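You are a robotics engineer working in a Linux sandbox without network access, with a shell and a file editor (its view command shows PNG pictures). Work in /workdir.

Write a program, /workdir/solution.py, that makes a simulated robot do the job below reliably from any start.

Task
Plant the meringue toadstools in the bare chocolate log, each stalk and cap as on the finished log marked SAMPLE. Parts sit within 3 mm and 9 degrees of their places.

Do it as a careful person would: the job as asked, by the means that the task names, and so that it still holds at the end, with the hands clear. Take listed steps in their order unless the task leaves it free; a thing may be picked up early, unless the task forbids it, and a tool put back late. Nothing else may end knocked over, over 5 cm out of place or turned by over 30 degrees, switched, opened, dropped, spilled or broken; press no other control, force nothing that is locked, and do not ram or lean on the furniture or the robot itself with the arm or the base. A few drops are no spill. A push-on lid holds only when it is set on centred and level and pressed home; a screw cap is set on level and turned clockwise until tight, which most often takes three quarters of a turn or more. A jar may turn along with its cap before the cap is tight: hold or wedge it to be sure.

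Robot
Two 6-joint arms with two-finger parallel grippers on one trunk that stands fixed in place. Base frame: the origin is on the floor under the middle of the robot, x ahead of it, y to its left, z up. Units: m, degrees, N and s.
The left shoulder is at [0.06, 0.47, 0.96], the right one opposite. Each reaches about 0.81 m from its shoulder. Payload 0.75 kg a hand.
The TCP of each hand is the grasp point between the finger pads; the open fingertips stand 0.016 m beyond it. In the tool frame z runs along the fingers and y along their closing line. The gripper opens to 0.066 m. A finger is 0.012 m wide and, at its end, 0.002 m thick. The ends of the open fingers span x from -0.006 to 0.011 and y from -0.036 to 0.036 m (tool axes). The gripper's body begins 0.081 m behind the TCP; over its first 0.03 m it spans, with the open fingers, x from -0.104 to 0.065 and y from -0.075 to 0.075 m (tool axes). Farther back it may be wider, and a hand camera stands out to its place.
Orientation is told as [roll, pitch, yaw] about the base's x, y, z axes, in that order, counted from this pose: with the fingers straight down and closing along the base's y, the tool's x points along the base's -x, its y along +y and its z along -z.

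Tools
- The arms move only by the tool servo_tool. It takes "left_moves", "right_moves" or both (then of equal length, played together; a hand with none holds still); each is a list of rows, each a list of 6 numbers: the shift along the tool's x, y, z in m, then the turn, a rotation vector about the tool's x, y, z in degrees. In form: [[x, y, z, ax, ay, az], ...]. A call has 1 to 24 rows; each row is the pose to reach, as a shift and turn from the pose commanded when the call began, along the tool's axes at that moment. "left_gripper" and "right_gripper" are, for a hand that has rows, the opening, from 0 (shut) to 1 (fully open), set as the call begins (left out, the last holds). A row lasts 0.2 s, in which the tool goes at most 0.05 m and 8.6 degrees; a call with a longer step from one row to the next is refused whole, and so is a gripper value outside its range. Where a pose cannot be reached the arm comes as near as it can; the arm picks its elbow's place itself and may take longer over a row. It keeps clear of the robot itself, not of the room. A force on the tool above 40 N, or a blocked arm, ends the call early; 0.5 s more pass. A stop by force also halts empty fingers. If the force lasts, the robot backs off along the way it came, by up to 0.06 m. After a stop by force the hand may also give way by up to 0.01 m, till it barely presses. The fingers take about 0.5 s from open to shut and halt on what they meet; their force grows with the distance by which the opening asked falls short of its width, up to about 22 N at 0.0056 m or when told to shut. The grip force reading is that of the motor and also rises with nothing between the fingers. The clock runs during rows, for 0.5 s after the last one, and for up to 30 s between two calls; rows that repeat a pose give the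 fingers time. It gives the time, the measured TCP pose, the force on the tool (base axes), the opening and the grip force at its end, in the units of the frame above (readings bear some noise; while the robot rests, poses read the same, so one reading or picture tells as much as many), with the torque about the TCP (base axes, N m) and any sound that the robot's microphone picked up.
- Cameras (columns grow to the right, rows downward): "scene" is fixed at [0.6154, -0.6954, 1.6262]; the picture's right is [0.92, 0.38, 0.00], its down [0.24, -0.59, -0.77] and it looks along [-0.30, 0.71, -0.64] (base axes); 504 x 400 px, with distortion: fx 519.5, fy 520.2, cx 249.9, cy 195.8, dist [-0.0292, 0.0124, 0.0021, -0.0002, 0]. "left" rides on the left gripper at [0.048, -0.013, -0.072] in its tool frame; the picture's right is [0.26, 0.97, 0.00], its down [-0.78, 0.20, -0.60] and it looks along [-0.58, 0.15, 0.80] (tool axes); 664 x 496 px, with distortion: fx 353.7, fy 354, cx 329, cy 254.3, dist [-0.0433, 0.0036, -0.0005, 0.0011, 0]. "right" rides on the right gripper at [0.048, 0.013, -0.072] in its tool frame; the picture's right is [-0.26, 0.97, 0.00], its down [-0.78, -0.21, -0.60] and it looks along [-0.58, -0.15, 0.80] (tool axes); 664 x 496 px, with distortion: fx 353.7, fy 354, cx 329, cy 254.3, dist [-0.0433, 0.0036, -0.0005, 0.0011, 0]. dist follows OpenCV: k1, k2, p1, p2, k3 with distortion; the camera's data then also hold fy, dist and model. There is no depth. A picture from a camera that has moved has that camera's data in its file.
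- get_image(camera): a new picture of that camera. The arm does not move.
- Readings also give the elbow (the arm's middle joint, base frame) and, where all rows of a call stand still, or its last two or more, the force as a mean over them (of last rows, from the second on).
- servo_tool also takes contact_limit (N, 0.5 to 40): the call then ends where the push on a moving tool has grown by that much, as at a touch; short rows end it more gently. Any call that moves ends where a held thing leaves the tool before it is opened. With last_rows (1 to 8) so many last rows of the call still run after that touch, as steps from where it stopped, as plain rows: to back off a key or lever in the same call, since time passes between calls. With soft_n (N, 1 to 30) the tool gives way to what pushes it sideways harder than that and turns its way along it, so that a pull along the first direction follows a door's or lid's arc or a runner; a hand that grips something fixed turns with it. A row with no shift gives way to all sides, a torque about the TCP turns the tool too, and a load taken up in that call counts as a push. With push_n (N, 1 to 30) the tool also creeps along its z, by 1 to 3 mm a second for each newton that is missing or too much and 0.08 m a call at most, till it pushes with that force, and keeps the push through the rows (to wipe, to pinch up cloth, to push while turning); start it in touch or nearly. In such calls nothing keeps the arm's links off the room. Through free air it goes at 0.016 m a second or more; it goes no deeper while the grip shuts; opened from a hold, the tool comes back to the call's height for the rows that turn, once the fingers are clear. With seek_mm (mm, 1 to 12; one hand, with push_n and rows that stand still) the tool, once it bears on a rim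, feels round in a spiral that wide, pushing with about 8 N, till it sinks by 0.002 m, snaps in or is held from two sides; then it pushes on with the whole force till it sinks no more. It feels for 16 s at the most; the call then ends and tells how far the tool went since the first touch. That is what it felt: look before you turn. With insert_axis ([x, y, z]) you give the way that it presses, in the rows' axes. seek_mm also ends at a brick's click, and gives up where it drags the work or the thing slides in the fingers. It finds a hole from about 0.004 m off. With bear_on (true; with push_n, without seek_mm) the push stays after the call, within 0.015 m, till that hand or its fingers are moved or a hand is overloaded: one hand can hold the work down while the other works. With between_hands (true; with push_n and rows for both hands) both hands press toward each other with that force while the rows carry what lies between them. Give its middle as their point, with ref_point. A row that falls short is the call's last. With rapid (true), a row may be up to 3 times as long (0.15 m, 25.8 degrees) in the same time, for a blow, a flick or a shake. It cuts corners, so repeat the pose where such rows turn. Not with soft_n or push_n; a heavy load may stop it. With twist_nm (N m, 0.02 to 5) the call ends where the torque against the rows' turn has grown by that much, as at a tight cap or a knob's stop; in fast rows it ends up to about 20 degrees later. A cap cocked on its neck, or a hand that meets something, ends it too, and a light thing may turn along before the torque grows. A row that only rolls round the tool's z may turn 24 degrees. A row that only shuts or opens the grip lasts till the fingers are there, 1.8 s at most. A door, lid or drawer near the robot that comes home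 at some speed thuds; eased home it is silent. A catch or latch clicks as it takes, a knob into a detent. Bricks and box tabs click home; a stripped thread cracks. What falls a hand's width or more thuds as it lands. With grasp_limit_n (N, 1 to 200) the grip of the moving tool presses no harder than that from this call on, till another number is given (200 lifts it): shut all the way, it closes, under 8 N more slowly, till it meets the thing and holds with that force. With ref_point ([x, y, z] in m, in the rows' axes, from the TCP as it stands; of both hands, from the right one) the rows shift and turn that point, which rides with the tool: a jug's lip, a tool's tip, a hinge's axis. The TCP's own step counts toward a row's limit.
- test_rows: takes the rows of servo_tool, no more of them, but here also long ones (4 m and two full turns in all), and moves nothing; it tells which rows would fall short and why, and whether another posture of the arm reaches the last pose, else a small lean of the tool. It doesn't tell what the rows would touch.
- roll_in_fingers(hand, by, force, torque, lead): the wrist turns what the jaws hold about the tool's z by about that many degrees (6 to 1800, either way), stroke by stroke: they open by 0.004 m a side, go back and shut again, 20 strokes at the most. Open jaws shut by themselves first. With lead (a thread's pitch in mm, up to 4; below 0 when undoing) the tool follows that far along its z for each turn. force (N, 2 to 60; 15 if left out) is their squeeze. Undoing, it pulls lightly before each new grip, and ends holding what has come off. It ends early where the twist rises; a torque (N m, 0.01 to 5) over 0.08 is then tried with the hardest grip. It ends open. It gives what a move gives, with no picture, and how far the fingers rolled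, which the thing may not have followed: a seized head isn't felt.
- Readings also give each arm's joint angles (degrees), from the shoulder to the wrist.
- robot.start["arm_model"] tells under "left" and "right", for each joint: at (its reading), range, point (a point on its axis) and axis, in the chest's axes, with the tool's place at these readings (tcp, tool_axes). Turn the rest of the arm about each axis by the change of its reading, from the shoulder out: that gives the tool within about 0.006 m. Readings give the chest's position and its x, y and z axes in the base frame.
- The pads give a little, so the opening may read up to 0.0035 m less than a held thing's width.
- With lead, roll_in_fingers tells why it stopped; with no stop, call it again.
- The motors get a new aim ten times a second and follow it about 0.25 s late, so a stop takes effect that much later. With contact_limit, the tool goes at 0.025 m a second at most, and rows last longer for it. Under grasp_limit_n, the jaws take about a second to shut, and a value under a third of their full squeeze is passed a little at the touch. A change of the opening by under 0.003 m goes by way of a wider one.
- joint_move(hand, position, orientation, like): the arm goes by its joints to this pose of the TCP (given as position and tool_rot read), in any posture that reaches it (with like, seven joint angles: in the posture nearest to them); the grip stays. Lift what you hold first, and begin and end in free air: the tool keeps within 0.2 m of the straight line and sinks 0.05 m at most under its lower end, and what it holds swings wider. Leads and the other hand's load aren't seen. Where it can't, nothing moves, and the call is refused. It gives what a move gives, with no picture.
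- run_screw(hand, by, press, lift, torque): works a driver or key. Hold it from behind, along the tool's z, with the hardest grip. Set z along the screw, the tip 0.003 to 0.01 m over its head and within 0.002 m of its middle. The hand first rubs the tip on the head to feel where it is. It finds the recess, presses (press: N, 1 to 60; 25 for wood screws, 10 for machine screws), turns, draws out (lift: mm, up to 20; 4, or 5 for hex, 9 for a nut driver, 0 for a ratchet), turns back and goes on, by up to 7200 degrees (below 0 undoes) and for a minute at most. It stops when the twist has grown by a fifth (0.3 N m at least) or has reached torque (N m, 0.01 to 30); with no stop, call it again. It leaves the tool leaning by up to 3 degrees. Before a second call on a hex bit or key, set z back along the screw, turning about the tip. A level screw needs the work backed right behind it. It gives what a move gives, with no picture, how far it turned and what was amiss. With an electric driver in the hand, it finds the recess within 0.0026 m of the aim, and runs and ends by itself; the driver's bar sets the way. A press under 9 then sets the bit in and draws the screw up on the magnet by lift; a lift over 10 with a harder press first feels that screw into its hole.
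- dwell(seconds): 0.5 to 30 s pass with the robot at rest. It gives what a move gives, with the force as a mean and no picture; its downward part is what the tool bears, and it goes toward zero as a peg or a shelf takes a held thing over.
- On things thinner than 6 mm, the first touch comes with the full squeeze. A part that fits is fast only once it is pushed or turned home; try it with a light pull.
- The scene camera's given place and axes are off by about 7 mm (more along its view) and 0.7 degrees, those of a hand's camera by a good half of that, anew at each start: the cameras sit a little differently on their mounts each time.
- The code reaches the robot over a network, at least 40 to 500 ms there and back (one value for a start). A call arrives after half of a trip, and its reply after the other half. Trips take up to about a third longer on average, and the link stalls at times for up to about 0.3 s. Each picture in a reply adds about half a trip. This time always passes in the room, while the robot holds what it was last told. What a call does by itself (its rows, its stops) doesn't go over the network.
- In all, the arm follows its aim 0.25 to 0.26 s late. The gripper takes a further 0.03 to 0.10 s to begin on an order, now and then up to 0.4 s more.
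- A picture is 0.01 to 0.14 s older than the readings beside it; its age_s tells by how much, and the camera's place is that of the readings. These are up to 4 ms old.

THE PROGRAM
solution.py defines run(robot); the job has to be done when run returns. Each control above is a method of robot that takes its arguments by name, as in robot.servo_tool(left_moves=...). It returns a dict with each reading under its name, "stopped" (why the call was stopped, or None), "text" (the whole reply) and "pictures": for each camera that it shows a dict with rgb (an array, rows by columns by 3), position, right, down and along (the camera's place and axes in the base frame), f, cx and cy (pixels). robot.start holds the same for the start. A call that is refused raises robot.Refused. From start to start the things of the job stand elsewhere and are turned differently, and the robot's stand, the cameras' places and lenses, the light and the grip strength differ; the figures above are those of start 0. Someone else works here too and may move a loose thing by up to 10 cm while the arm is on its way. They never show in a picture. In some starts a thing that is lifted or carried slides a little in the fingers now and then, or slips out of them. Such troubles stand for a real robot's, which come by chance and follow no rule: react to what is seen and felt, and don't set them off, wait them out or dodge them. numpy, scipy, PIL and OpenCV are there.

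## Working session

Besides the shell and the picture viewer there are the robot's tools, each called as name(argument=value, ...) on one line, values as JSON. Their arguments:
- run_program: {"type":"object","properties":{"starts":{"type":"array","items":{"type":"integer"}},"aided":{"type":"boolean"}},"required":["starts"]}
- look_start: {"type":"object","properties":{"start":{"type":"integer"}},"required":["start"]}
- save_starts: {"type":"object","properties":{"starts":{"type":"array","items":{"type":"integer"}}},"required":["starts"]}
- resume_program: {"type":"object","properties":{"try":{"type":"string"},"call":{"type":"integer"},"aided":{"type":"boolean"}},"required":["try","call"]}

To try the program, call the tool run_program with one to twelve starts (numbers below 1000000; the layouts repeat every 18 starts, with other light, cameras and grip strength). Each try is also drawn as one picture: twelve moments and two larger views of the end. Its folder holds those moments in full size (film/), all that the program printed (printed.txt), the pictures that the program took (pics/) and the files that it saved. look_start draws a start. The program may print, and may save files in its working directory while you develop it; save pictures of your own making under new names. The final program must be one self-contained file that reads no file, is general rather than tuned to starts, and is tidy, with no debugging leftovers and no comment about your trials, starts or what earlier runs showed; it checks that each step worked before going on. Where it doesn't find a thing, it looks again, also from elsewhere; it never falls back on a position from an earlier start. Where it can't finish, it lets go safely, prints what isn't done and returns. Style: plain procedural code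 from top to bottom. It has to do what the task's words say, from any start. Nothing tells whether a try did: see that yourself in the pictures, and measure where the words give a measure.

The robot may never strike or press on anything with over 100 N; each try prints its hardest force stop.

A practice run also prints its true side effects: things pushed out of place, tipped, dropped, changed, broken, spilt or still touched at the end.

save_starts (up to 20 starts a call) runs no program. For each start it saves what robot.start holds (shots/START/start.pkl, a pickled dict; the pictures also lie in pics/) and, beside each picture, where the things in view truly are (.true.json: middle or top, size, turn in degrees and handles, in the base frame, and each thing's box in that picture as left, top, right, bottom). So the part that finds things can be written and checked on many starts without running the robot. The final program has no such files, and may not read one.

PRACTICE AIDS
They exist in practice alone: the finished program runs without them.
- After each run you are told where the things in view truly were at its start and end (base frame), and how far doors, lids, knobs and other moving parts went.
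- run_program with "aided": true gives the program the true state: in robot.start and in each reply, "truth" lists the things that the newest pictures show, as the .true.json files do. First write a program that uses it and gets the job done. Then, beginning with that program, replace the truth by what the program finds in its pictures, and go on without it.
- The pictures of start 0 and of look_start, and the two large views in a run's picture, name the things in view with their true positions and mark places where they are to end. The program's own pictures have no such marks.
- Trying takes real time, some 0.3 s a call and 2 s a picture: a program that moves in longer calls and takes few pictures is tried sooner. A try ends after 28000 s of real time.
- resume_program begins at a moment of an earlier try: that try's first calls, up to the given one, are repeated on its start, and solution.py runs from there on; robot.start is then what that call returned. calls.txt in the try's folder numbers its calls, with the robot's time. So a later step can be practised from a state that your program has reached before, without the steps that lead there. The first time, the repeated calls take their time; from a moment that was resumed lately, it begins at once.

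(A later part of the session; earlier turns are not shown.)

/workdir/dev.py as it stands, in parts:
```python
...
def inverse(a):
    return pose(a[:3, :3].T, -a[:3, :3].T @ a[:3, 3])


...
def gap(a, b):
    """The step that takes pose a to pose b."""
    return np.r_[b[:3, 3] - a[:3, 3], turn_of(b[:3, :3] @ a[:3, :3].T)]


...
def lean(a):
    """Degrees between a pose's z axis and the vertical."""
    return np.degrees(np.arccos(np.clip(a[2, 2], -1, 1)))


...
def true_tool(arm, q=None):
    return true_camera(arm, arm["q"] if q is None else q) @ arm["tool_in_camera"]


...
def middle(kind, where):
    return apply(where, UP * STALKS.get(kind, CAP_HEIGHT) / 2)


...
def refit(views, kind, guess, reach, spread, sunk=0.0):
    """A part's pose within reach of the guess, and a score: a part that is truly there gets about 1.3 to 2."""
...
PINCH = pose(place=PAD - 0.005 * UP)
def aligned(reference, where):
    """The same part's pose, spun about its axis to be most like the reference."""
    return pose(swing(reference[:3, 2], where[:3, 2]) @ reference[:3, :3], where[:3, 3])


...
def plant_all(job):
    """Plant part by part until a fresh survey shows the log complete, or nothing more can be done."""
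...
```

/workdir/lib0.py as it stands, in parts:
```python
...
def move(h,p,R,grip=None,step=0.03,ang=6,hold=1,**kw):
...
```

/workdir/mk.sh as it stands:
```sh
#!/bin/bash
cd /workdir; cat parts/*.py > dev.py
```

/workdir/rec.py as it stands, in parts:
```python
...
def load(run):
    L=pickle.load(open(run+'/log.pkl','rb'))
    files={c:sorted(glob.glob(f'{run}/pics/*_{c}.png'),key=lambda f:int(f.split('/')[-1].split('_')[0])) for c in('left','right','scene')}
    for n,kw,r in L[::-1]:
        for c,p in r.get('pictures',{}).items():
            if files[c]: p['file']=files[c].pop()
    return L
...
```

```bash
cd /workdir; cat parts/60_plan.py parts/70_survey.py parts/75_scene.py
```

```text
# ---------------------------------------------------------------- room for the hand

def lattice(low, high, step):
    axes = [np.linspace(a, b, int((b - a) / step) + 2) for a, b in zip(low, high)]
    return np.stack(np.meshgrid(*axes), -1).reshape(-1, 3)


# Points all over the gripper's rail, its two camera housings and the wrist, and over one finger.
BODY = np.vstack([lattice((-0.027, -0.076, -0.106), (0.024, 0.076, -0.08), 0.018),
                  lattice((0.04, -0.024, -0.092), (0.066, 0.024, -0.068), 0.016),
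                  lattice((-0.105, -0.028, -0.135), (-0.05, 0.028, -0.098), 0.02),
                  lattice((-0.035, -0.028, -0.22), (0.028, 0.028, -0.115), 0.03)])
FINGER_POINTS = np.vstack([FINGER[0][:4] + s * (FINGER[0][4:] - FINGER[0][:4]) for s in np.linspace(0, 1, 10) ** 1.3] + [FINGER[1]])


def hand_points(opening):
    finger = FINGER_POINTS + [0, opening / 2, 0]
    return np.vstack([finger, finger * [1, -1, 1], BODY])


def slabs(job):
    return [(size, job[log]) for log in ("log", "sample") for size in (PLATE, LOG)] + [(BOARD, board) for board in job["boards"]]


def standing(job):
    """Everything small that the hand could knock over."""
    on_logs = [toadstool(job["sample"], slot) + toadstool(job["log"], slot)[:slot["planted"]] for slot in job["slots"]]
    return sum(on_logs, job["parts"])


def beyond_edge(size, where, points):
    """How far the points lie outside a slab, seen from above."""
    return box_distance(np.abs(apply(inverse(where), points * [1, 1, 0] + where[2, 3] * UP)[..., :2]) - np.array(size[:2]) / 2)


def surface(job, points):
    """The height of the table, the board or a log under each point."""
    return np.max([np.where(beyond_edge(size, where, points) < 0, where[2, 3] + size[2], job["level"]) for size, where in slabs(job)], 0)


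def room(job, points, skip=None):
    """The points' distances from the table, board and logs, and from the small things on them, up to 3 cm."""
    firm, frail = np.minimum(points[..., 2] - job["level"], 0.03), np.full(points.shape[:-1], 0.03)
    for size, where in slabs(job):
        low = points[..., 2] < where[2, 3] + size[2] + 0.03
        beyond = np.abs(apply(inverse(where), points[low]) - size[2] / 2 * UP) - np.array(size) / 2
        firm[low] = np.minimum(firm[low], box_distance(beyond))
    for part in standing(job):
        near = length(points - part["pose"][:3, 3]) < STALKS.get(part["kind"], 0.025) + 0.03
        if part is not skip and near.any():
            frail[near] = np.minimum(frail[near], distance_to(part, points[near]))
    return firm, frail


def table_cells(points):
    cells = np.round((points[..., :2] - TABLE[0, 0, :2]) / CELL).astype(int)
    return tuple(np.moveaxis(np.clip(cells, 0, np.array(TABLE.shape[:2]) - 1), -1, 0))


def free_spots(job, skip=None):
    """Well-spread places on the table or the board where a part can be set down, the roomiest first."""
    spots = TABLE[job["level ground"]]
    spots[:, 2] = surface(job, spots)
    space = np.min([beyond_edge(PLATE, job[log], spots) for log in ("log", "sample")], 0) + 0.015
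    for part in job["parts"]:
        if part is not skip:
            space = np.minimum(space, length((spots - middle(part["kind"], part["pose"]))[:, :2]))
    chosen = []
    while len(chosen) < 20 and space.max(initial=0) > 0.05:
        chosen.append(spots[space.argmax()])
        space[length(spots - chosen[-1]) < 0.05] = 0
    return chosen


# ---------------------------------------------------------------- choosing grips

HEADINGS = np.array([upright([0, 0, 0], a) for a in np.radians(np.arange(0, 360, 10))])
LOWEST_TIP = {"short": 0.015, "tall": 0.02} | dict.fromkeys(CAPS, 0.0022)      # over the part's base
PAD = np.array([0.0032, 0, 0.016])                                             # middle of the fingertips
RELEASE_PLAY = 0.008
EXTRA_MOVE = 4                  # costs are in points; an easy move has about one
EASE = 0.002                    # by how much a move under way may cut into the margins that it was planned with


def side_grip(kind, tilt, depth, cost):
    """A grip across the part: the fingers tilted from its axis and reaching past that by the depth."""
    axes, pad = hand_axes(0, tilt), PAD - depth * UP
    lowest = ((FINGER[0][:4] - pad) @ axes[2]).min()
    return {"pose": pose(axes, UP * (LOWEST_TIP[kind] - lowest) - axes @ pad), "width": 2 * CAPS.get(kind, STALK_RADIUS), "cost": cost}


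def end_grip(kind, side):
    """A grip on both ends of a stalk."""
    axes = np.c_[[0, side, 0], side * UP, [1, 0, 0]]
    return {"pose": pose(axes, middle(kind, np.eye(4)) - axes @ (PAD - 0.004 * UP)), "width": STALKS[kind], "cost": 4}


def grips_for(part):
    """Grips that suit the way the part rests; each one's pose is the tool's in the part's frame."""
    kind = part["kind"]
    if kind in STALKS and lean(part["pose"]) > 45:
        tilts = (-50, -45, -40, -35, 45, 50, 55, 60, *range(70, 131, 10), *range(-130, -69, 10))
        return [side_grip(kind, tilt, 0.0038, 0.5) for tilt in tilts] + [end_grip(kind, side) for side in (1, -1)]
    return [side_grip(kind, tilt, 0.002 if kind in CAPS else 0.007, ((tilt - 15) / 35) ** 2) for tilt in range(0, 61, 5)]


def squared(where):
    """The same part's pose, turned about its axis so that its y axis is level."""
    axis = where[:3, 2]
    level = unit(np.cross(UP, axis)) if abs(axis[2]) < 0.999 else unit(np.cross(axis, [1, 0, 0]))
    return pose(np.c_[np.cross(level, axis), level, axis], where[:3, 3])


def tool_options(job, arm, where, grips, ease):
    """For each grip on a part at that pose, the tool poses all round it and how hard they are for the arm."""
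    tools = (squared(where) @ HEADINGS @ np.array(grips)[:, None]).reshape(-1, 4, 4)
    raised = tools + np.outer([0, 0, 0.025, 0], [0, 0, 0, 1])
    lowest = (tools[:, 2, :3] @ BODY.T).min(1) + tools[:, 2, 3]
    usable = (stretch(arm, raised) < STRETCH - 0.004 + 3 * ease) & (tools[:, 2, 2] < -0.35) & (lowest > job["level"] + 0.004)
    cost = np.full(len(tools), np.inf)
    if usable.any():
        q, allowed = rough_posture(arm, tools[usable])
        effort = (4 * ramp(stretch(arm, raised[usable]), 0.55, STRETCH) ** 2 + (q[:, 3] / 1.5) ** 2 + (q[:, 5] / 2) ** 2
                  + ramp(q[:, 4], 0.6, 0.3))
        cost[usable] = np.where(allowed & rough_posture(arm, raised[usable])[1], effort, np.inf)
    return list(zip(tools.reshape(len(grips), -1, 4, 4), cost.reshape(len(grips), -1)))


def best_tool(job, tools, cost, opening, ease, skip=None, seen_high=0.0):
    """The easiest of these tool poses that has room, also on the way down to it: its cost and the pose, or None."""
    hand = hand_points(opening)
    doubt = np.interp(hand[:, 2], [-0.08, 0.016], [0.005, 0])
    best = (np.inf, None)
    for k in np.argsort(cost):
        if not cost[k] < best[0]:
            break
        points = apply(tools[k], hand) + (np.array([0, 0.012, 0.025]) - seen_high)[:, None, None] * UP
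        if (points[0, :, 2] - doubt).min() > job["level"] - ease:
            firm, frail = (distance - doubt for distance in room(job, points, skip))
            if firm.min() > 0.0008 - ease / 2 and frail.min() > 0.002 - ease:
                crowding = (4 * np.exp(-frail.min() / 0.005) + 2 * np.exp(-firm[:, hand[:, 2] < -0.02].min() / 0.005)
                            + 3 * job["clutter"][table_cells(points[0, -len(BODY):])].any())
                best = min(best, (cost[k] + crowding, tools[k]), key=lambda option: option[0])
    return best


def leaving(job, arm, where, ease):
    """The easiest tool pose that has the held part at that pose: its cost and the pose, or None."""
    options = tool_options(job, arm, where, [inverse(arm["load"]["pose"])], ease)[0]
    return best_tool(job, *options, arm["load"]["width"] + RELEASE_PLAY, ease)


def cheapest(plans):
    return min(filter(None, plans), key=lambda plan: plan["cost"], default=None)


def plan_move(job, part, goal, ease, skip, limit=np.inf):
    """The easiest way for one hand to take the part to the goal, or None if there is none under the limit."""
    grips, options, best = grips_for(part), [], None
    for arm in job["arms"].values():
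        failures = job["failures"].count((arm["hand"], part["kind"]))
        ends = [tool_options(job, arm, where, [grip["pose"] for grip in grips], ease) for where in (part["pose"], goal["pose"])]
        for grip, takes, gives in zip(grips, *ends):
            cost = grip["cost"] + failures * job["chance"].uniform(0, 3)
            options.append((cost + takes[1].min() + gives[1].min(), cost, arm, grip, takes, gives))
    for least, cost, arm, grip, takes, gives in sorted(options, key=lambda option: option[0]):
        if not least < limit:
            break
        cost += best_tool(job, *gives, grip["width"] + RELEASE_PLAY, ease, skip)[0]
        for play, pinch in ((0.014, 0), (0.008, 1)):
            if cost + pinch + takes[1].min() < limit:
                opening = grip["width"] + play
                taking, tool = best_tool(job, *takes, opening, ease, skip, np.clip(part["float"], -0.002, 0.002))
                if cost + pinch + taking < limit:
                    limit = cost + pinch + taking
                    best = {"cost": limit, "part": part, "goal": goal, "arm": arm, "grip": grip, "tool": tool,
                            "opening": opening, "ease": ease}
    return best


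def slot_goal(job, slot, kind):
    """A goal tells where a part is let go, and from how much higher it has to be lowered straight."""
    part = toadstool(job["log"], slot)[kind in CAPS]
    return {"pose": shifted(part["pose"], 0.0015 * UP), "depth": (SOCKET_DEPTH if kind in CAPS else HOLE_DEPTH) - 0.0015, "slot": slot}


def spot_goal(where):
    return {"pose": where, "depth": 0.0, "slot": None}


def plan_relay(job, part, goal, ease, limit):
    """A move to a free spot from which the part is easier to take on: upright if possible, else laid another way."""
    spots, fallen, best = free_spots(job, part), part["kind"] in STALKS and lean(part["pose"]) > 45, None
    stages = [(upright(spot), goal, EXTRA_MOVE, 8 if fallen else np.inf) for spot in spots]
    if fallen:
        stages += [(lying(part["kind"], spot, yaw), spot_goal(upright(spot)), 3 * EXTRA_MOVE, np.inf)
                   for yaw in np.radians(np.arange(0, 360, 45)) for spot in spots]
    for rest, onward, extra, stranded in stages:
        first = limit > extra + 2 and plan_move(job, part, spot_goal(rest), ease, part, limit - extra)
        if first:
            then = plan_move(job, dict(part, pose=rest, float=0), onward, ease, part, limit - extra - first["cost"])
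            cost = first["cost"] + extra + (then["cost"] if then else stranded)
            if cost < limit:
                best, limit = dict(first, cost=cost), cost - 0.5
    return best


def wanted(job):
    """The parts still to be planted: rank, slot and kind. Low things come first, as they stand in nobody's way."""
    return [(2 * step + (slot["stalk"] == "tall"), slot, kind) for slot in job["slots"]
            for step, kind in enumerate((slot["stalk"], slot["cap"])) if step >= slot["planted"]]


def pairings(job, kind, ease):
    """Which loose part of that kind best goes to which slot: rank, part, goal and the plan of a direct move."""
    needs = [(rank, slot_goal(job, slot, kind)) for rank, slot, other in wanted(job) if other == kind]
    parts = [part for part in job["parts"] if part["kind"] == kind]
    plans = [[plan_move(job, part, goal, ease, part) for _, goal in needs] for part in parts]
    costs = [[(min(plan["cost"], 11) if plan else 12) + 100 * max(0, 1.45 - part["score"]) for plan in row]
             for row, part in zip(plans, parts)]
    return [(needs[n][0], parts[p], needs[n][1], plans[p][n])
            for p, n in zip(*linear_sum_assignment(np.reshape(costs, (len(parts), len(needs)))))]


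def next_plan(job):
    """The next move toward the finished log, with narrower margins where there is no other way; or None."""
    for ease in (0, EASE, 2 * EASE):
        for rank in sorted({rank for rank, _, _ in wanted(job)}):
            kinds = sorted({kind for other, _, kind in wanted(job) if other == rank})
            pairs = [pair[1:] for kind in kinds for pair in pairings(job, kind, ease)
                     if pair[0] == rank and pair[2]["slot"]["planted"] == rank // 2]
            best = cheapest(plan for _, _, plan in pairs)
            if best is None or best["cost"] > 2 * EXTRA_MOVE:
                for part, goal, _ in pairs:
                    best = plan_relay(job, part, goal, ease, best["cost"] if best else np.inf) or best
            if best:
                return best
    return None


# ---------------------------------------------------------------- survey

# For the left hand, mirrored for the right: x, y, z, heading, tilt.
SURVEY = np.array([(0.26, 0.44, 1.16, 10, -8), (0.42, 0.44, 1.13, 0, 0), (0.40, 0.38, 1.14, -85, 0), (0.44, 0.28, 1.09, -10, 22),
                   (0.42, 0.20, 1.12, -35, 5), (0.34, 0.18, 1.12, 45, 0), (0.25, 0.16, 1.15, 0, -5), (0.30, 0.08, 1.08, -50, 22),
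                   (0.40, 0.12, 1.12, -85, 15), (0.47, 0.12, 1.08, -40, 36)])
VARIATIONS = np.array([(0, 0, 0, 0, 0), (-0.02, 0.02, 0, 18, -4), (0.01, -0.02, 0, -18, 4)])
PARKING = (0.27, 0.52, 1.17, 0, 0)


def station(arm, x, y, z, heading, tilt):
    side = np.sign(arm["shoulder"][1])
    return within_reach(arm, pose(hand_axes(side * heading, tilt), [x, side * y, z]))


def sweep(robot, arm, goal):
    return follow(robot, arm, sweep_to(arm, arm["q"], posture_for(arm, goal)))


def survey(job):
    """Pictures of the whole table by one hand after the other, each time from somewhat different places."""
    robot, views = job["robot"], []
    for arm in job["arms"].values():
        for place in SURVEY + VARIATIONS[job["surveys"] % len(VARIATIONS)]:
            sweep(robot, arm, station(arm, *place))
            views.append(take_view(robot, arm))
        sweep(robot, arm, station(arm, *PARKING))
    job["surveys"] += 1
    return views


# ---------------------------------------------------------------- taking stock

TOLERANCE, TILT_TOLERANCE = 0.003, 9
SUNK = HOLE_DEPTH - 0.0005      # so much of a planted stalk is hidden


def mark_marble(job, view):
    view["marble"] = silhouette(view, [block(BOARD, board) for board in job["boards"]], margin=4)
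    return view


def look(job, arm):
    return mark_marble(job, take_view(job["robot"], arm))


def find_fixtures(job, views):
    """Note the board and the table's level; returns the two logs' poses, or fewer if they aren't seen."""
    logs = [fit_slab(views, "dark", PLATE, guess, load=LOG) for guess in find_slabs(views, "dark", PLATE, job["level"], 2)]
    if len(logs) == 2:
        job["level"] = np.mean([log[2, 3] for log in logs])
        job["boards"] = [fit_slab(views, "pale", BOARD, guess) for guess in find_slabs(views, "pale", BOARD, job["level"], 1)]
    for view in views:
        mark_marble(job, view)
    return logs


def read_sample(job, views, logs):
    """Tell the finished log from the bare one and note what belongs in each hole; False if that isn't clear."""
    readings = [(read_toadstools(views, log @ upright([0, 0, 0], yaw)), k, yaw) for k, log in enumerate(logs) for yaw in (0, np.pi)]
    toadstools, k, yaw = max(readings, key=lambda reading: sum(contrast for contrast, _, _ in reading[0]))
    if min(toadstools)[0] < 0.25:
        return False
    job["sample"], job["log"] = logs[k] @ upright([0, 0, 0], yaw), facing(views, logs[1 - k])
    job["slots"] = [{"hole": hole, "stalk": stalk, "cap": cap, "planted": 0} for hole, (_, stalk, cap) in enumerate(toadstools)]
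    print("sample:", ", ".join("%s on %s" % (cap, stalk) for _, stalk, cap in toadstools))
    return True


def follow_logs(job, logs):
    """Take over the logs' new poses: each is the nearer one, and faces the way it did."""
    before = [job["log"], job["sample"]]
    logs = min(logs, logs[::-1], key=lambda pair: sum(length(gap(old, new)[:3]) for old, new in zip(before, pair)))
    job["log"], job["sample"] = (new @ upright([0, 0, 0], np.pi * (old[:3, 0] @ new[:3, 0] < 0)) for old, new in zip(before, logs))


def misfit(kind, where, meant):
    """How far a part is from its place, in tolerances: 1 or less will do."""
    return max(length(middle(kind, where) - middle(kind, meant)) / TOLERANCE, lean(where) / TILT_TOLERANCE)


def inspect_slot(job, views, slot):
    """Count what sits properly in the slot; what sits there badly, or is of the wrong kind, is a loose part."""
    slot["planted"] = 0
    for step, kinds, sunk in ((1, CAPS, 0), (0, STALKS, SUNK)):
        meant = toadstool(job["log"], slot)[step]
        near, fits = seeing(views, middle(meant["kind"], meant["pose"]), 6), []
        for kind in kinds:
            guess = best_match(near, kind, meant["pose"], shift_grid(0.006, 0.003, (0, 0.003, 0.006, 0.009)), sunk)[1]
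            fits.append((*refit(near, kind, guess, 0.002, np.r_[[0.003] * 3, [0.06] * 3], sunk), kind))
        where, score, kind = max(fits, key=lambda fit: fit[1])
        if score > 1.1:
            right = kind == meant["kind"] and misfit(kind, where, meant["pose"]) <= 1
            slot["planted"] = step + right
            if not right:
                job["parts"].append(dict(loose_part(job, kind, where, score), float=0))
            return


def map_table(job, views):
    """Where the table or the board is flat and empty, and where things stand that are no part of the job."""
    known = [block(*slab) for slab in slabs(job)] + [piece for part in standing(job) for piece in solids(part["kind"], part["pose"])]
    grid = TABLE + job["level"] * UP
    wood = from_above(views, "wood", grid, 0.6)
    for view, layer in zip(views, wood):
        layer[sample(silhouette(view, known, margin=8), project(view, grid)) > 0] = np.nan
    foreign = np.isfinite(wood).any(0) & ~(wood > 0.4).any(0) & (TABLE[..., 0] > 0.4)
    job["clutter"] = ndimage.binary_dilation(ndimage.binary_opening(foreign, iterations=2), iterations=3)
    # Whatever lies between things that rest on the table is table too, and not the floor beyond its edge.
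    feet = np.vstack([block(*slab) for slab in slabs(job)] + [middle(part["kind"], part["pose"]) for part in job["parts"]])
    table = cv2.fillConvexPoly(np.zeros(TABLE.shape[:2], np.uint8), cv2.convexHull(np.int32(table_cells(feet)[::-1]).T.copy()), 1)
    level = ndimage.binary_erosion((table > 0) & ~job["clutter"], iterations=5)
    for board in job["boards"]:
        level &= np.abs(beyond_edge(BOARD, board, TABLE)) > 0.028
    job["level ground"] = level & (TABLE[..., 0] < 0.5)


def take_stock(job, views):
    """Work out from a survey what is planted and where the loose parts are."""
    job["parts"] = []
    for slot in job["slots"]:
        inspect_slot(job, views, slot)
    missing = {kind for _, _, kind in wanted(job)}
    for kinds in (list(STALKS), *([cap] for cap in CAPS)):
        if missing.intersection(kinds):
            job["parts"] += find_parts(job, views, kinds, TABLE[..., 0] < 0.7, least_views=2)
    map_table(job, views)
    job["sure"] = True


def get_to_know(job):
    """Calibrate the hands, read the sample and take stock; False if the logs can't be made out."""
    robot, arms, views = job["robot"], job["arms"], []
    sweep(robot, arms["right"], station(arms["right"], *PARKING))
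    for _ in VARIATIONS:
        latest = survey(job)
        views += latest
        fingers_seen = [calibrate_fingers(arm, [view for view in views if view["arm"] is arm]) for arm in arms.values()]
        for arm in arms.values():
            learn_wood(arm, [view for view in latest if view["arm"] is arm])
        job["level"] = table_level(calibrate(arms, views))
        logs = find_fixtures(job, latest)
        if all(fingers_seen) and len(logs) == 2 and read_sample(job, latest, logs):
            take_stock(job, latest)
            return True
    return False


def look_again(job):
    for arm in job["arms"].values():
        park(job, arm)
    views = survey(job)
    logs = find_fixtures(job, views)
    if len(logs) == 2:
        follow_logs(job, logs)
    take_stock(job, views)
```

```bash
cd /workdir; cat parts/80_handle.py parts/90_main.py
```

```text
# ---------------------------------------------------------------- moving the hands

def set_opening(job, arm, opening, **options):
    options[arm["hand"] + "_gripper"] = float(np.clip(opening / FULL_OPENING, 0, 1))
    send(job["robot"], arm, [arm["aim"]] * 5, **options)


def at_height(arm, tool, height):
    return within_reach(arm, shifted(tool, max(height - tool[2, 3], 0) * UP))


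def clearance(job, points):
    return min(distance.min() for distance in room(job, points))


def route(job, arm, goal, points):
    """Motor angles up, across and down to the goal, no higher than the things on the way demand."""
    for height in np.arange(0.09 if job["sure"] else 0.14, 0.21, 0.025):
        rise = line_to(arm, arm["q"], at_height(arm, true_tool(arm), job["level"] + height), 0.025)
        above = posture_for(arm, at_height(arm, goal, job["level"] + height))
        across = sweep_to(arm, rise[-1], above)
        passed = np.array([apply(true_tool(arm, q), points) for q in across])
        over_clutter = job["clutter"][table_cells(passed[:, :len(FINGER_POINTS)])].any()
        if clearance(job, passed) > 0.02 and (height > 0.135 or not over_clutter):
            break
    return rise + across + line_to(arm, above, goal, 0.025)


def park(job, arm):
    if not arm["parked"]:
        follow(job["robot"], arm, route(job, arm, station(arm, *PARKING), hand_points(arm["opening"])))
        arm["parked"] = True


def glide(job, arm, *goals, step=0.008):
    path = [arm["q"]]
    for goal in goals:
        path += line_to(arm, path[-1], goal, step)
    return follow(job["robot"], arm, path[1:])


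def lookout(job, tool, points, least):
    """A pose drawn up and back from the tool pose so that the camera sees what is there, and one as high right over it."""
    for height in least + np.arange(0, 0.08, 0.01):
        back = (height + 0.015 * tool[2, 0]) / tool[2, 2] * tool[:3, 2] - 0.015 * tool[:3, 0]
        passed = apply(tool, points) + np.linspace(back, height * UP, 4)[:, None]
        if clearance(job, passed) > 0.01 and passed[..., 2].min() > job["level"] + 0.066:
            break
    return shifted(tool, back), shifted(tool, height * UP)


def approach(job, arm, tool, points, least):
    """Go to the lookout for that tool pose, the other hand parked; returns the pose over it, or None if stopped."""
    for other in job["arms"].values():
        if other is not arm:
            park(job, other)
    arm["parked"] = False
    back, over = lookout(job, tool, points, least)
    return None if follow(job["robot"], arm, route(job, arm, within_reach(arm, back), points)) else over


# ---------------------------------------------------------------- picking

GRIP_FORCE = 12
PINCH = pose(place=PAD - 0.005 * UP)


def aligned(reference, where):
    """The same part's pose, spun about its axis to be most like the reference."""
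    return pose(swing(reference[:3, 2], where[:3, 2]) @ reference[:3, :3], where[:3, 3])


def resting_spread(where):
    """How unsure a known part's pose is; one that stands flat can't be tilted."""
    return np.r_[0.003, 0.003, 0.0012, [0.005 if lean(where) < 1 else 0.06] * 3]


def intruded(job, view, place):
    """Whether the view shows a part near the place that wasn't there before."""
    area = length((TABLE - place)[..., :2]) < 0.06
    return any(find_parts(job, [view], kinds, area, least_views=1) for kinds in (list(STALKS), *([cap] for cap in CAPS)))


def pick(job, plan):
    """Take up the planned part; returns what went wrong, if anything did."""
    arm, part, tool = plan["arm"], plan["part"], plan["tool"]
    kind, planned, views = part["kind"], part["pose"], []
    over = approach(job, arm, tool, hand_points(plan["opening"]), 0.05)
    if over is None:
        return "the arm was stopped"
    set_opening(job, arm, plan["opening"])
    for rise in (0.018, 0.003):
        views.append(look(job, arm))
        where, score = refit(views, kind, part["pose"], 0.008, resting_spread(planned))
        if score < 1.0 or (len(views) == 1 and intruded(job, views[0], middle(kind, planned))):
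            return "things have been moved"
        part["pose"] = aligned(planned, where)
        if length(middle(kind, where) - middle(kind, planned)) > 0.006:
            return "it isn't quite where it was"
        tool = part["pose"] @ inverse(planned) @ plan["tool"]
        if glide(job, arm, *[over][len(views) - 1:], shifted(tool, rise * UP), step=0.012):
            return "the arm was stopped"
    settle(job["robot"], arm, tool, 0.0008, 0.001)
    held = aligned(inverse(plan["grip"]["pose"]), inverse(true_tool(arm)) @ part["pose"])
    held[1, 3] -= (held @ plan["grip"]["pose"] @ PINCH)[1, 3]
    set_opening(job, arm, 0, grasp_limit_n=GRIP_FORCE)
    if not -0.0065 < arm["opening"] - plan["grip"]["width"] < 0.003:
        set_opening(job, arm, plan["opening"])
        return "the fingers didn't close on it"
    job["parts"] = [other for other in job["parts"] if other is not part]
    arm["load"] = {"kind": kind, "gripped": held, "pose": held, "width": plan["grip"]["width"], "home": tool}
    glide(job, arm, shifted(tool, 0.025 * UP))
    return None


def in_hand(view, load):
    """The held part's pose in the tool frame; the search is widened when it no longer sits as it was gripped."""
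    kind, gripped = load["kind"], load["gripped"]
    own = dict(view, camera=inverse(view["arm"]["tool_in_camera"]))
    lever = np.eye(6)
    lever[:3, 3:] = -cross_matrix(gripped[:3, 3] - PINCH[:3, 3])

    def edges(_, where, reach):
        return edges_across(own, *outline(own, solids(kind, where), 80), reach)

    def fit(begin, slide, pivot):
        spread = lever @ np.diag(np.r_[slide, 0.0006, slide, 0.03, pivot, 0.03] ** 2) @ lever.T
        where, share = fit_edges([own], edges, gripped, spread, (14, 8, 4, 3), begin)
        return share + best_match([own], kind, where)[0] / 2, aligned(gripped, where)

    score, where = fit(gripped, 0.001, 0.04)
    if score < 1.15 or slid(gripped, where):
        moves = [pose(turn([0, a, 0]), [x, 0, z]) for x in (-0.005, 0, 0.005) for z in (-0.005, 0, 0.005) for a in (-0.25, 0, 0.25)]
        wide = max((fit(begin, 0.0025, 0.2) for begin in [load["pose"]] + [PINCH @ move @ inverse(PINCH) @ gripped for move in moves]),
                   key=lambda option: option[0])
        if wide[0] > score + 0.1 or slid(gripped, where):
            score, where = wide
    return where if score > 0.8 else None


def slid(before, after):
    step = gap(PINCH, after @ inverse(before) @ PINCH)
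    return length(step[:3]) > 0.0025 or length(step[3:]) > 0.1


def holding(arm):
    return arm["load"] is not None and arm["opening"] > 0.005


# ---------------------------------------------------------------- placing

def hidden(view, covers):
    """The view with whatever these solids cover left out."""
    result = {key: view[key] for key in ("arm", "q", "camera", "opening", "rgb", "focal", "centre", "dist", "marble")}
    result["tones"] = np.where(silhouette(view, covers, margin=4)[..., None] > 0, np.nan, tones(view)).astype(np.float32)
    return result


def locate_goal(job, views, kind, goal):
    """The goal's pose as these close views show it, or None if it isn't there or isn't free."""
    slot, where = goal["slot"], goal["pose"]
    if slot is None:
        place = middle(kind, where)
        ground = place * [1, 1, 0] + surface(job, place) * UP + shift_grid(0.024, 0.006)
        plain = sample(np.maximum(likeness(views[0], "wood"), likeness(views[0], "pale")), project(views[0], ground), np.nan)
        return None if len(views) == 1 and (mean_seen(1 - plain) > 0.6 or intruded(job, views[0], place)) else where
    stalk = seat(job["log"], slot["hole"])
    if kind in STALKS:
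        empty = [other["hole"] for other in job["slots"] if not other["planted"]]
        log = fit_log(views, job["log"], empty, np.r_[0.002, 0.002, 0.001, 0.004, 0.004, 0.008])
        _, _, offsets, weights, _ = rim_edges(views[0], log, [slot["hole"]], 4)
        seen, found = seat(log, slot["hole"]), (weights * (np.abs(offsets) < 2)).sum() > 0.35 * max(len(weights), 10)
    else:
        seen, score = refit(views, slot["stalk"], stalk, 0.004, np.r_[0.0015, 0.0015, 0.0006, [0.01] * 3], SUNK)
        found = score > 1.0
    top = where[:3, 3] - stalk[:3, 3]
    return upright(apply(seen, top)) if found and length(gap(stalk, seen)[:3]) < 0.006 else None


def bring(job, arm, goal, ease):
    """Line the held part up over the goal and lower it there; returns what went wrong, if anything did."""
    load, depth, views = arm["load"], goal["depth"], []
    kind, planned = load["kind"], load["pose"]
    tool = leaving(job, arm, goal["pose"], ease)[1]
    if tool is None:
        return "no way to get there"
    over = approach(job, arm, tool, np.vstack([hand_points(arm["opening"]), *solids(kind, planned)]), depth + 0.03)
    for rise in (0.014, 0.005):
        if over is None or not holding(arm):
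            return "the arm was stopped"
        view = look(job, arm)
        held = in_hand(view, load)
        load["pose"] = load["pose"] if held is None else held
        if held is None and goal["slot"]:
            return "it isn't seen in the fingers"
        if slid(planned, load["pose"]):
            return "it slid in the fingers"
        views.append(hidden(view, solids(kind, true_tool(arm) @ load["pose"])))
        target = locate_goal(job, views, kind, goal)
        if target is None:
            job["sure"] = False
            return "things have been moved"
        tool = aligned(tool @ load["pose"], target) @ inverse(load["pose"])
        if glide(job, arm, *[over][len(views) - 1:], shifted(tool, (depth + rise) * UP), step=0.012):
            over = None
    settle(job["robot"], arm, shifted(tool, (depth + 0.004) * UP), 0.0006, 0.002)
    for height in (max(depth - 0.004, 0.001), 0):
        glide(job, arm, shifted(tool, height * UP), step=0.004)
    return lodged(job, arm, target, depth)


def lodged(job, arm, target, depth):
    """Check that the lowered part has come down to the target; if not, lift it again and say so."""
    load = arm["load"]
    kind, here = load["kind"], true_tool(arm)
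    if holding(arm) and depth:
        buried = [apply(target, np.minimum(SHAPES[kind][0], [1, 1, depth]))] if kind in STALKS else []
        held = in_hand(hidden(look(job, arm), buried), load)
        load["pose"] = load["pose"] if held is None else held
    miss = gap(target, aligned(target, here @ load["pose"]))
    if holding(arm) and miss[2] < max(depth - 0.003, 0.004) and length(miss[:2]) < 0.005 and length(miss[3:]) < 0.25:
        return None
    glide(job, arm, shifted(here, (depth + 0.012) * UP))
    return "it didn't go in"


def let_go(job, arm):
    """Open the fingers and draw them up clear of the part."""
    set_opening(job, arm, arm["load"]["width"] + RELEASE_PLAY)
    arm["load"], tool = None, true_tool(arm)
    back, over = lookout(job, tool, hand_points(arm["opening"]), 0.04)
    glide(job, arm, shifted(tool, 0.012 * UP), over, back, step=0.012)


def confirm(job, arm, kind, goal):
    """Look whether the part has stayed at its goal, and note it there."""
    view, slot = look(job, arm), goal["slot"]
    if slot is None:
        where, score = refit([view], kind, goal["pose"], 0.012, resting_spread(goal["pose"]))
        job["parts"].append(loose_part(job, kind, where, score))
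        return score > 1.2
    meant = toadstool(job["log"], slot)[kind in CAPS]["pose"]
    where, score = refit([view], kind, meant, 0.002, np.r_[0.0015, 0.0015, 0.001, [0.04] * 3], SUNK * (kind in STALKS))
    slot["planted"] += 1
    return score > 1.1 and misfit(kind, where, meant) < 1.5


def resting_goals(job, arm, ease):
    """Free spots where the held part can be set down, the easiest first."""
    load, spots = arm["load"], free_spots(job)
    rests = [(0, upright(spot)) for spot in spots]
    rests += [(5, lying(load["kind"], spot, yaw)) for spot in spots for yaw in np.arange(6) * np.pi / 3 if load["kind"] in STALKS]
    costs = [extra + leaving(job, arm, where, ease)[0] for extra, where in rests]
    return [spot_goal(rests[k][1]) for k in np.argsort(costs) if np.isfinite(costs[k])]


def deliver(job, arm, goal, ease):
    """Take the held part to its goal; failing that to a free spot, and failing that back to where it was."""
    kind, others = arm["load"]["kind"], None
    for attempt in range(10):
        trouble = bring(job, arm, goal, ease)
        if not holding(arm):
            arm["load"] = None
            return "it slipped out of the fingers"
        if trouble is None:
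            let_go(job, arm)
            return None if confirm(job, arm, kind, goal) else "it didn't stay where it was put"
        print(name_of(kind) + ":", trouble)
        if trouble in ("no way to get there", "things have been moved") or attempt % 4 == 3:
            job["failures"].append((arm["hand"], kind))
            others = resting_goals(job, arm, ease) if others is None or not others else others
            if not others:
                break
            goal = others.pop(0)
    put_back(job, arm)
    return "it had to be put back"


def put_back(job, arm):
    home = shifted(arm["load"]["home"], 0.002 * UP)
    over = approach(job, arm, home, np.vstack([hand_points(arm["opening"]), *solids(arm["load"]["kind"], arm["load"]["pose"])]), 0.04)
    glide(job, arm, *[over][over is None:], home)
    let_go(job, arm)


# ---------------------------------------------------------------- the job

MOST_MOVES, MOST_SURVEYS = 45, 12


def name_of(kind):
    return kind + (" cap" if kind in CAPS else " stalk")


def carry_out(job, plan):
    """One move of one part. After any trouble but a slight shift, all that was known is in doubt."""
    arm, kind = plan["arm"], plan["part"]["kind"]
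    trouble = pick(job, plan) or deliver(job, arm, plan["goal"], plan["ease"] + EASE)
    if trouble:
        print(name_of(kind) + ":", trouble)
        job["sure"] &= trouble == "it isn't quite where it was"
        job["failures"].append((arm["hand"], kind))


def plant_all(job):
    """Plant part by part until a fresh survey shows the log complete, or nothing more can be done."""
    fresh, idle_surveys = True, 0
    for _ in range(MOST_MOVES):
        plan = next_plan(job) if job["sure"] else None
        if plan:
            carry_out(job, plan)
            fresh, idle_surveys = False, 0
        elif (fresh and not wanted(job)) or idle_surveys >= len(VARIATIONS) or job["surveys"] >= MOST_SURVEYS:
            return
        else:
            look_again(job)
            fresh, idle_surveys = True, idle_surveys + 1


def run(robot):
    job = {"robot": robot, "arms": {hand: make_arm(robot.start, hand) for hand in HANDS}, "surveys": 0,
           "boards": [], "failures": [], "chance": np.random.default_rng(0)}
    if not get_to_know(job):
        print("not done: the two logs couldn't be made out, so nothing was planted")
        return
    plant_all(job)
    for arm in job["arms"].values():
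        park(job, arm)
    for _, slot, kind in wanted(job):
        print("not done: the %s for hole %d" % (name_of(kind), slot["hole"] + 1))
    if not wanted(job):
        print("all five toadstools are planted as on the sample")
```

```bash
cd /workdir; cat > drv.py <<'EOF'
"""dev driver: records calls, prints debug lines, saves the job before each move."""
import sys; sys.path.insert(0,'/workdir')
import dev, rec, pickle, time, os, traceback
from dev import *
np.set_printoptions(precision=1,suppress=True,linewidth=200)
R=[None]; LINES=[]
def dbg(*a):
    r=R[0]; n=len(r.log) if hasattr(r,'log') else r.i
    LINES.append('[%d t=%.0f] '%(n,T())+' '.join(str(x) for x in a))
    open('debug.txt','a').write(LINES[-1]+'\n')
def T():
    r=R[0]; L=r.log if hasattr(r,'log') else r.L[:r.i]
    for e in L[::-1]:
        if 't' in e[2]: return e[2]['t']
    return 0
def hook(name,before=None,after=None):
    f=getattr(dev,name)
    def g(*a,**k):
        if before: before(*a,**k)
        t=time.process_time(); r=f(*a,**k)
        if after: after(r,time.process_time()-t,*a,**k)
        return r
    setattr(dev,name,g)
def save(job,*a):
    r=R[0]
    if hasattr(r,'log'): pickle.dump({k:v for k,v in job.items() if k!='robot'},open('job_%d.pkl'%(len(r.log)-1),'wb'))
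def showparts(job):
    for p in job['parts']: dbg('   part',p['kind'],middle(p['kind'],p['pose'])*1000,'lean %.0f score %.2f float %.1f'%(lean(p['pose']),p['score'],p['float']*1000))
    dbg('   planted',[s['planted'] for s in job['slots']],'log',job['log'][:3,3]*1000,'level %.1f'%(job['level']*1000))
def showplan(pl,dt,job):
    if pl is None: dbg('no plan (%.0fs)'%dt); return
    p,g=pl['part'],pl['goal']; t=pl['tool']
    dbg('PLAN %s at %s lean %.0f -> %s by %s cost %.1f ease %.0f tilt %.0f open %.0f (%.0fs)'%(p['kind'],middle(p['kind'],p['pose'])*1000,lean(p['pose']),
        'hole %d'%g['slot']['hole'] if g['slot'] else 'spot %s lean %.0f'%(g['pose'][:3,3]*1000,lean(g['pose'])),pl['arm']['hand'],pl['cost'],pl['ease']*1000,np.degrees(np.arccos(-t[2,2])),pl['opening']*1000,dt))
def install():
    hook('next_plan',save,showplan)
    hook('take_stock',None,lambda r,dt,job,v:(dbg('stock (%.0fs)'%dt),showparts(job)))
    hook('in_hand',None,lambda r,dt,v,load:dbg('  in_hand',None if r is None else (gap(PINCH,r@inverse(load['gripped'])@PINCH)*np.r_[[1000]*3,[57.3]*3]),'open %.1f (%.1fs)'%(v['opening']*1000,dt)))
    hook('locate_goal',None,lambda r,dt,job,v,k,g:dbg('  goal',None if r is None else gap(g['pose'],r)[:3]*1000,'(%.1fs)'%dt))
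    hook('settle',None,lambda r,dt,robot,arm,goal,*a:dbg('  settle',r,gap(true_tool(arm),goal)*np.r_[[1000]*3,[57.3]*3]))
    hook('lodged',None,lambda r,dt,job,arm,target,d:dbg('  lodged',r,gap(target,aligned(target,true_tool(arm)@arm['load']['pose']))*np.r_[[1000]*3,[57.3]*3]))
    hook('intruded',None,lambda r,dt,*a:dbg('  intruded',r,'(%.1fs)'%dt))
    hook('pick',None,lambda r,dt,job,pl:dbg('  pick',r,'open %.1f'%(pl['arm']['opening']*1000)))
    hook('confirm',None,lambda r,dt,*a:dbg('  confirm',r))
    hook('bring',None,lambda r,dt,*a:r and dbg('  bring:',r))
    def rf(r,dt,views,kind,guess,reach,*a):
        if sys._getframe(2).f_code.co_name in('pick','confirm','locate_goal','inspect_slot'):
            if sys._getframe(2).f_code.co_name!='inspect_slot' or r[1]>0.7:
                dbg('  refit[%s]'%sys._getframe(2).f_code.co_name,kind,(middle(kind,r[0])-middle(kind,guess))*1000,'lean %.1f score %.2f'%(lean(r[0]),r[1]))
    hook('refit',None,rf)
def main(robot,resume=None):
    robot=R[0]=rec.Rec(robot); install(); t0=time.time()
    try:
        if resume is None: dev.run(robot)
        else:
            job=pickle.load(open(resume,'rb')); job['robot']=robot; dev.finish(job) if hasattr(dev,'finish') else dev.plant_all(job)
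    except Exception:
        dbg(traceback.format_exc()); raise
    finally:
        robot.save(); dbg('END real %.0fs cpu %.0fs'%(time.time()-t0,time.process_time())); print(LINES[-1])
EOF
cat > solution.py <<'EOF'
import sys; sys.path.insert(0,'/workdir')
import drv
def run(robot):
    drv.main(robot)
EOF
./mk.sh; python3 -c "import drv"
```

```text
(no output)
```

run_program(starts=[1], aided=true)

```text
start 1: the program ran to its end; ended at 931 s after 394 calls; force stops 0; side effects: none; picture: runs/013_start1/film.png
truly, at the start (base frame, m): bare chocolate log middle [0.49, 0.01, 0.918], turned -90.0 degrees; tall toadstool stalk middle [0.321, -0.232, 0.925], turned 131.0 degrees; red toadstool cap middle [0.513, -0.225, 0.909], turned 160.0 degrees; short toadstool stalk middle [0.246, -0.006, 0.918], turned -119.0 degrees; yellow toadstool cap middle [0.358, -0.031, 0.917], turned -162.0 degrees; tall toadstool stalk middle [0.33, 0.235, 0.925], turned 153.0 degrees; brown toadstool cap middle [0.364, 0.071, 0.917], turned 76.0 degrees; short toadstool stalk middle [0.588, 0.012, 0.918], turned -37.0 degrees; red toadstool cap middle [0.295, 0.307, 0.909], turned 129.0 degrees; tall toadstool stalk middle [0.3, -0.102, 0.933], turned 158.0 degrees; yellow toadstool cap middle [0.396, 0.213, 0.909], turned 160.0 degrees; marble meringue board middle [0.335, -0.01, 0.904], turned -90.0 degrees; finished toadstool log middle [0.5, 0.34, 0.941], turned -90.0 degrees
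truly, at the end (base frame, m): bare chocolate log middle [0.49, 0.01, 0.918], turned -90.0 degrees; tall toadstool stalk middle [0.499, -0.086, 0.947], turned 153.0 degrees; red toadstool cap middle [0.482, -0.039, 0.959], turned 130.0 degrees; yellow toadstool cap middle [0.498, -0.085, 0.973], turned 178.0 degrees; brown toadstool cap middle [0.497, 0.01, 0.973], turned 47.0 degrees; short toadstool stalk middle [0.482, -0.038, 0.94], turned -35.0 degrees; red toadstool cap middle [0.497, 0.106, 0.973], turned 119.0 degrees; tall toadstool stalk middle [0.497, 0.01, 0.947], turned 179.0 degrees; yellow toadstool cap middle [0.482, 0.058, 0.959], turned 170.0 degrees; brown food colour cap middle [0.596, -0.563, 0.965], turned -90.0 degrees; finished toadstool log middle [0.5, 0.34, 0.941], turned -90.0 degrees; brown food colour bottle middle [0.596, -0.563, 0.932], turned -90.0 degrees
calibration: 88% of 6381 sightings fit, views off the model by 0.4 mm
sample: yellow on tall, red on short, brown on tall, yellow on short, red on tall
short stalk: it slid in the fingers
red cap: things have been moved
all five toadstools are planted as on the sample
[395 t=930] END real 1262s cpu 115s
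```

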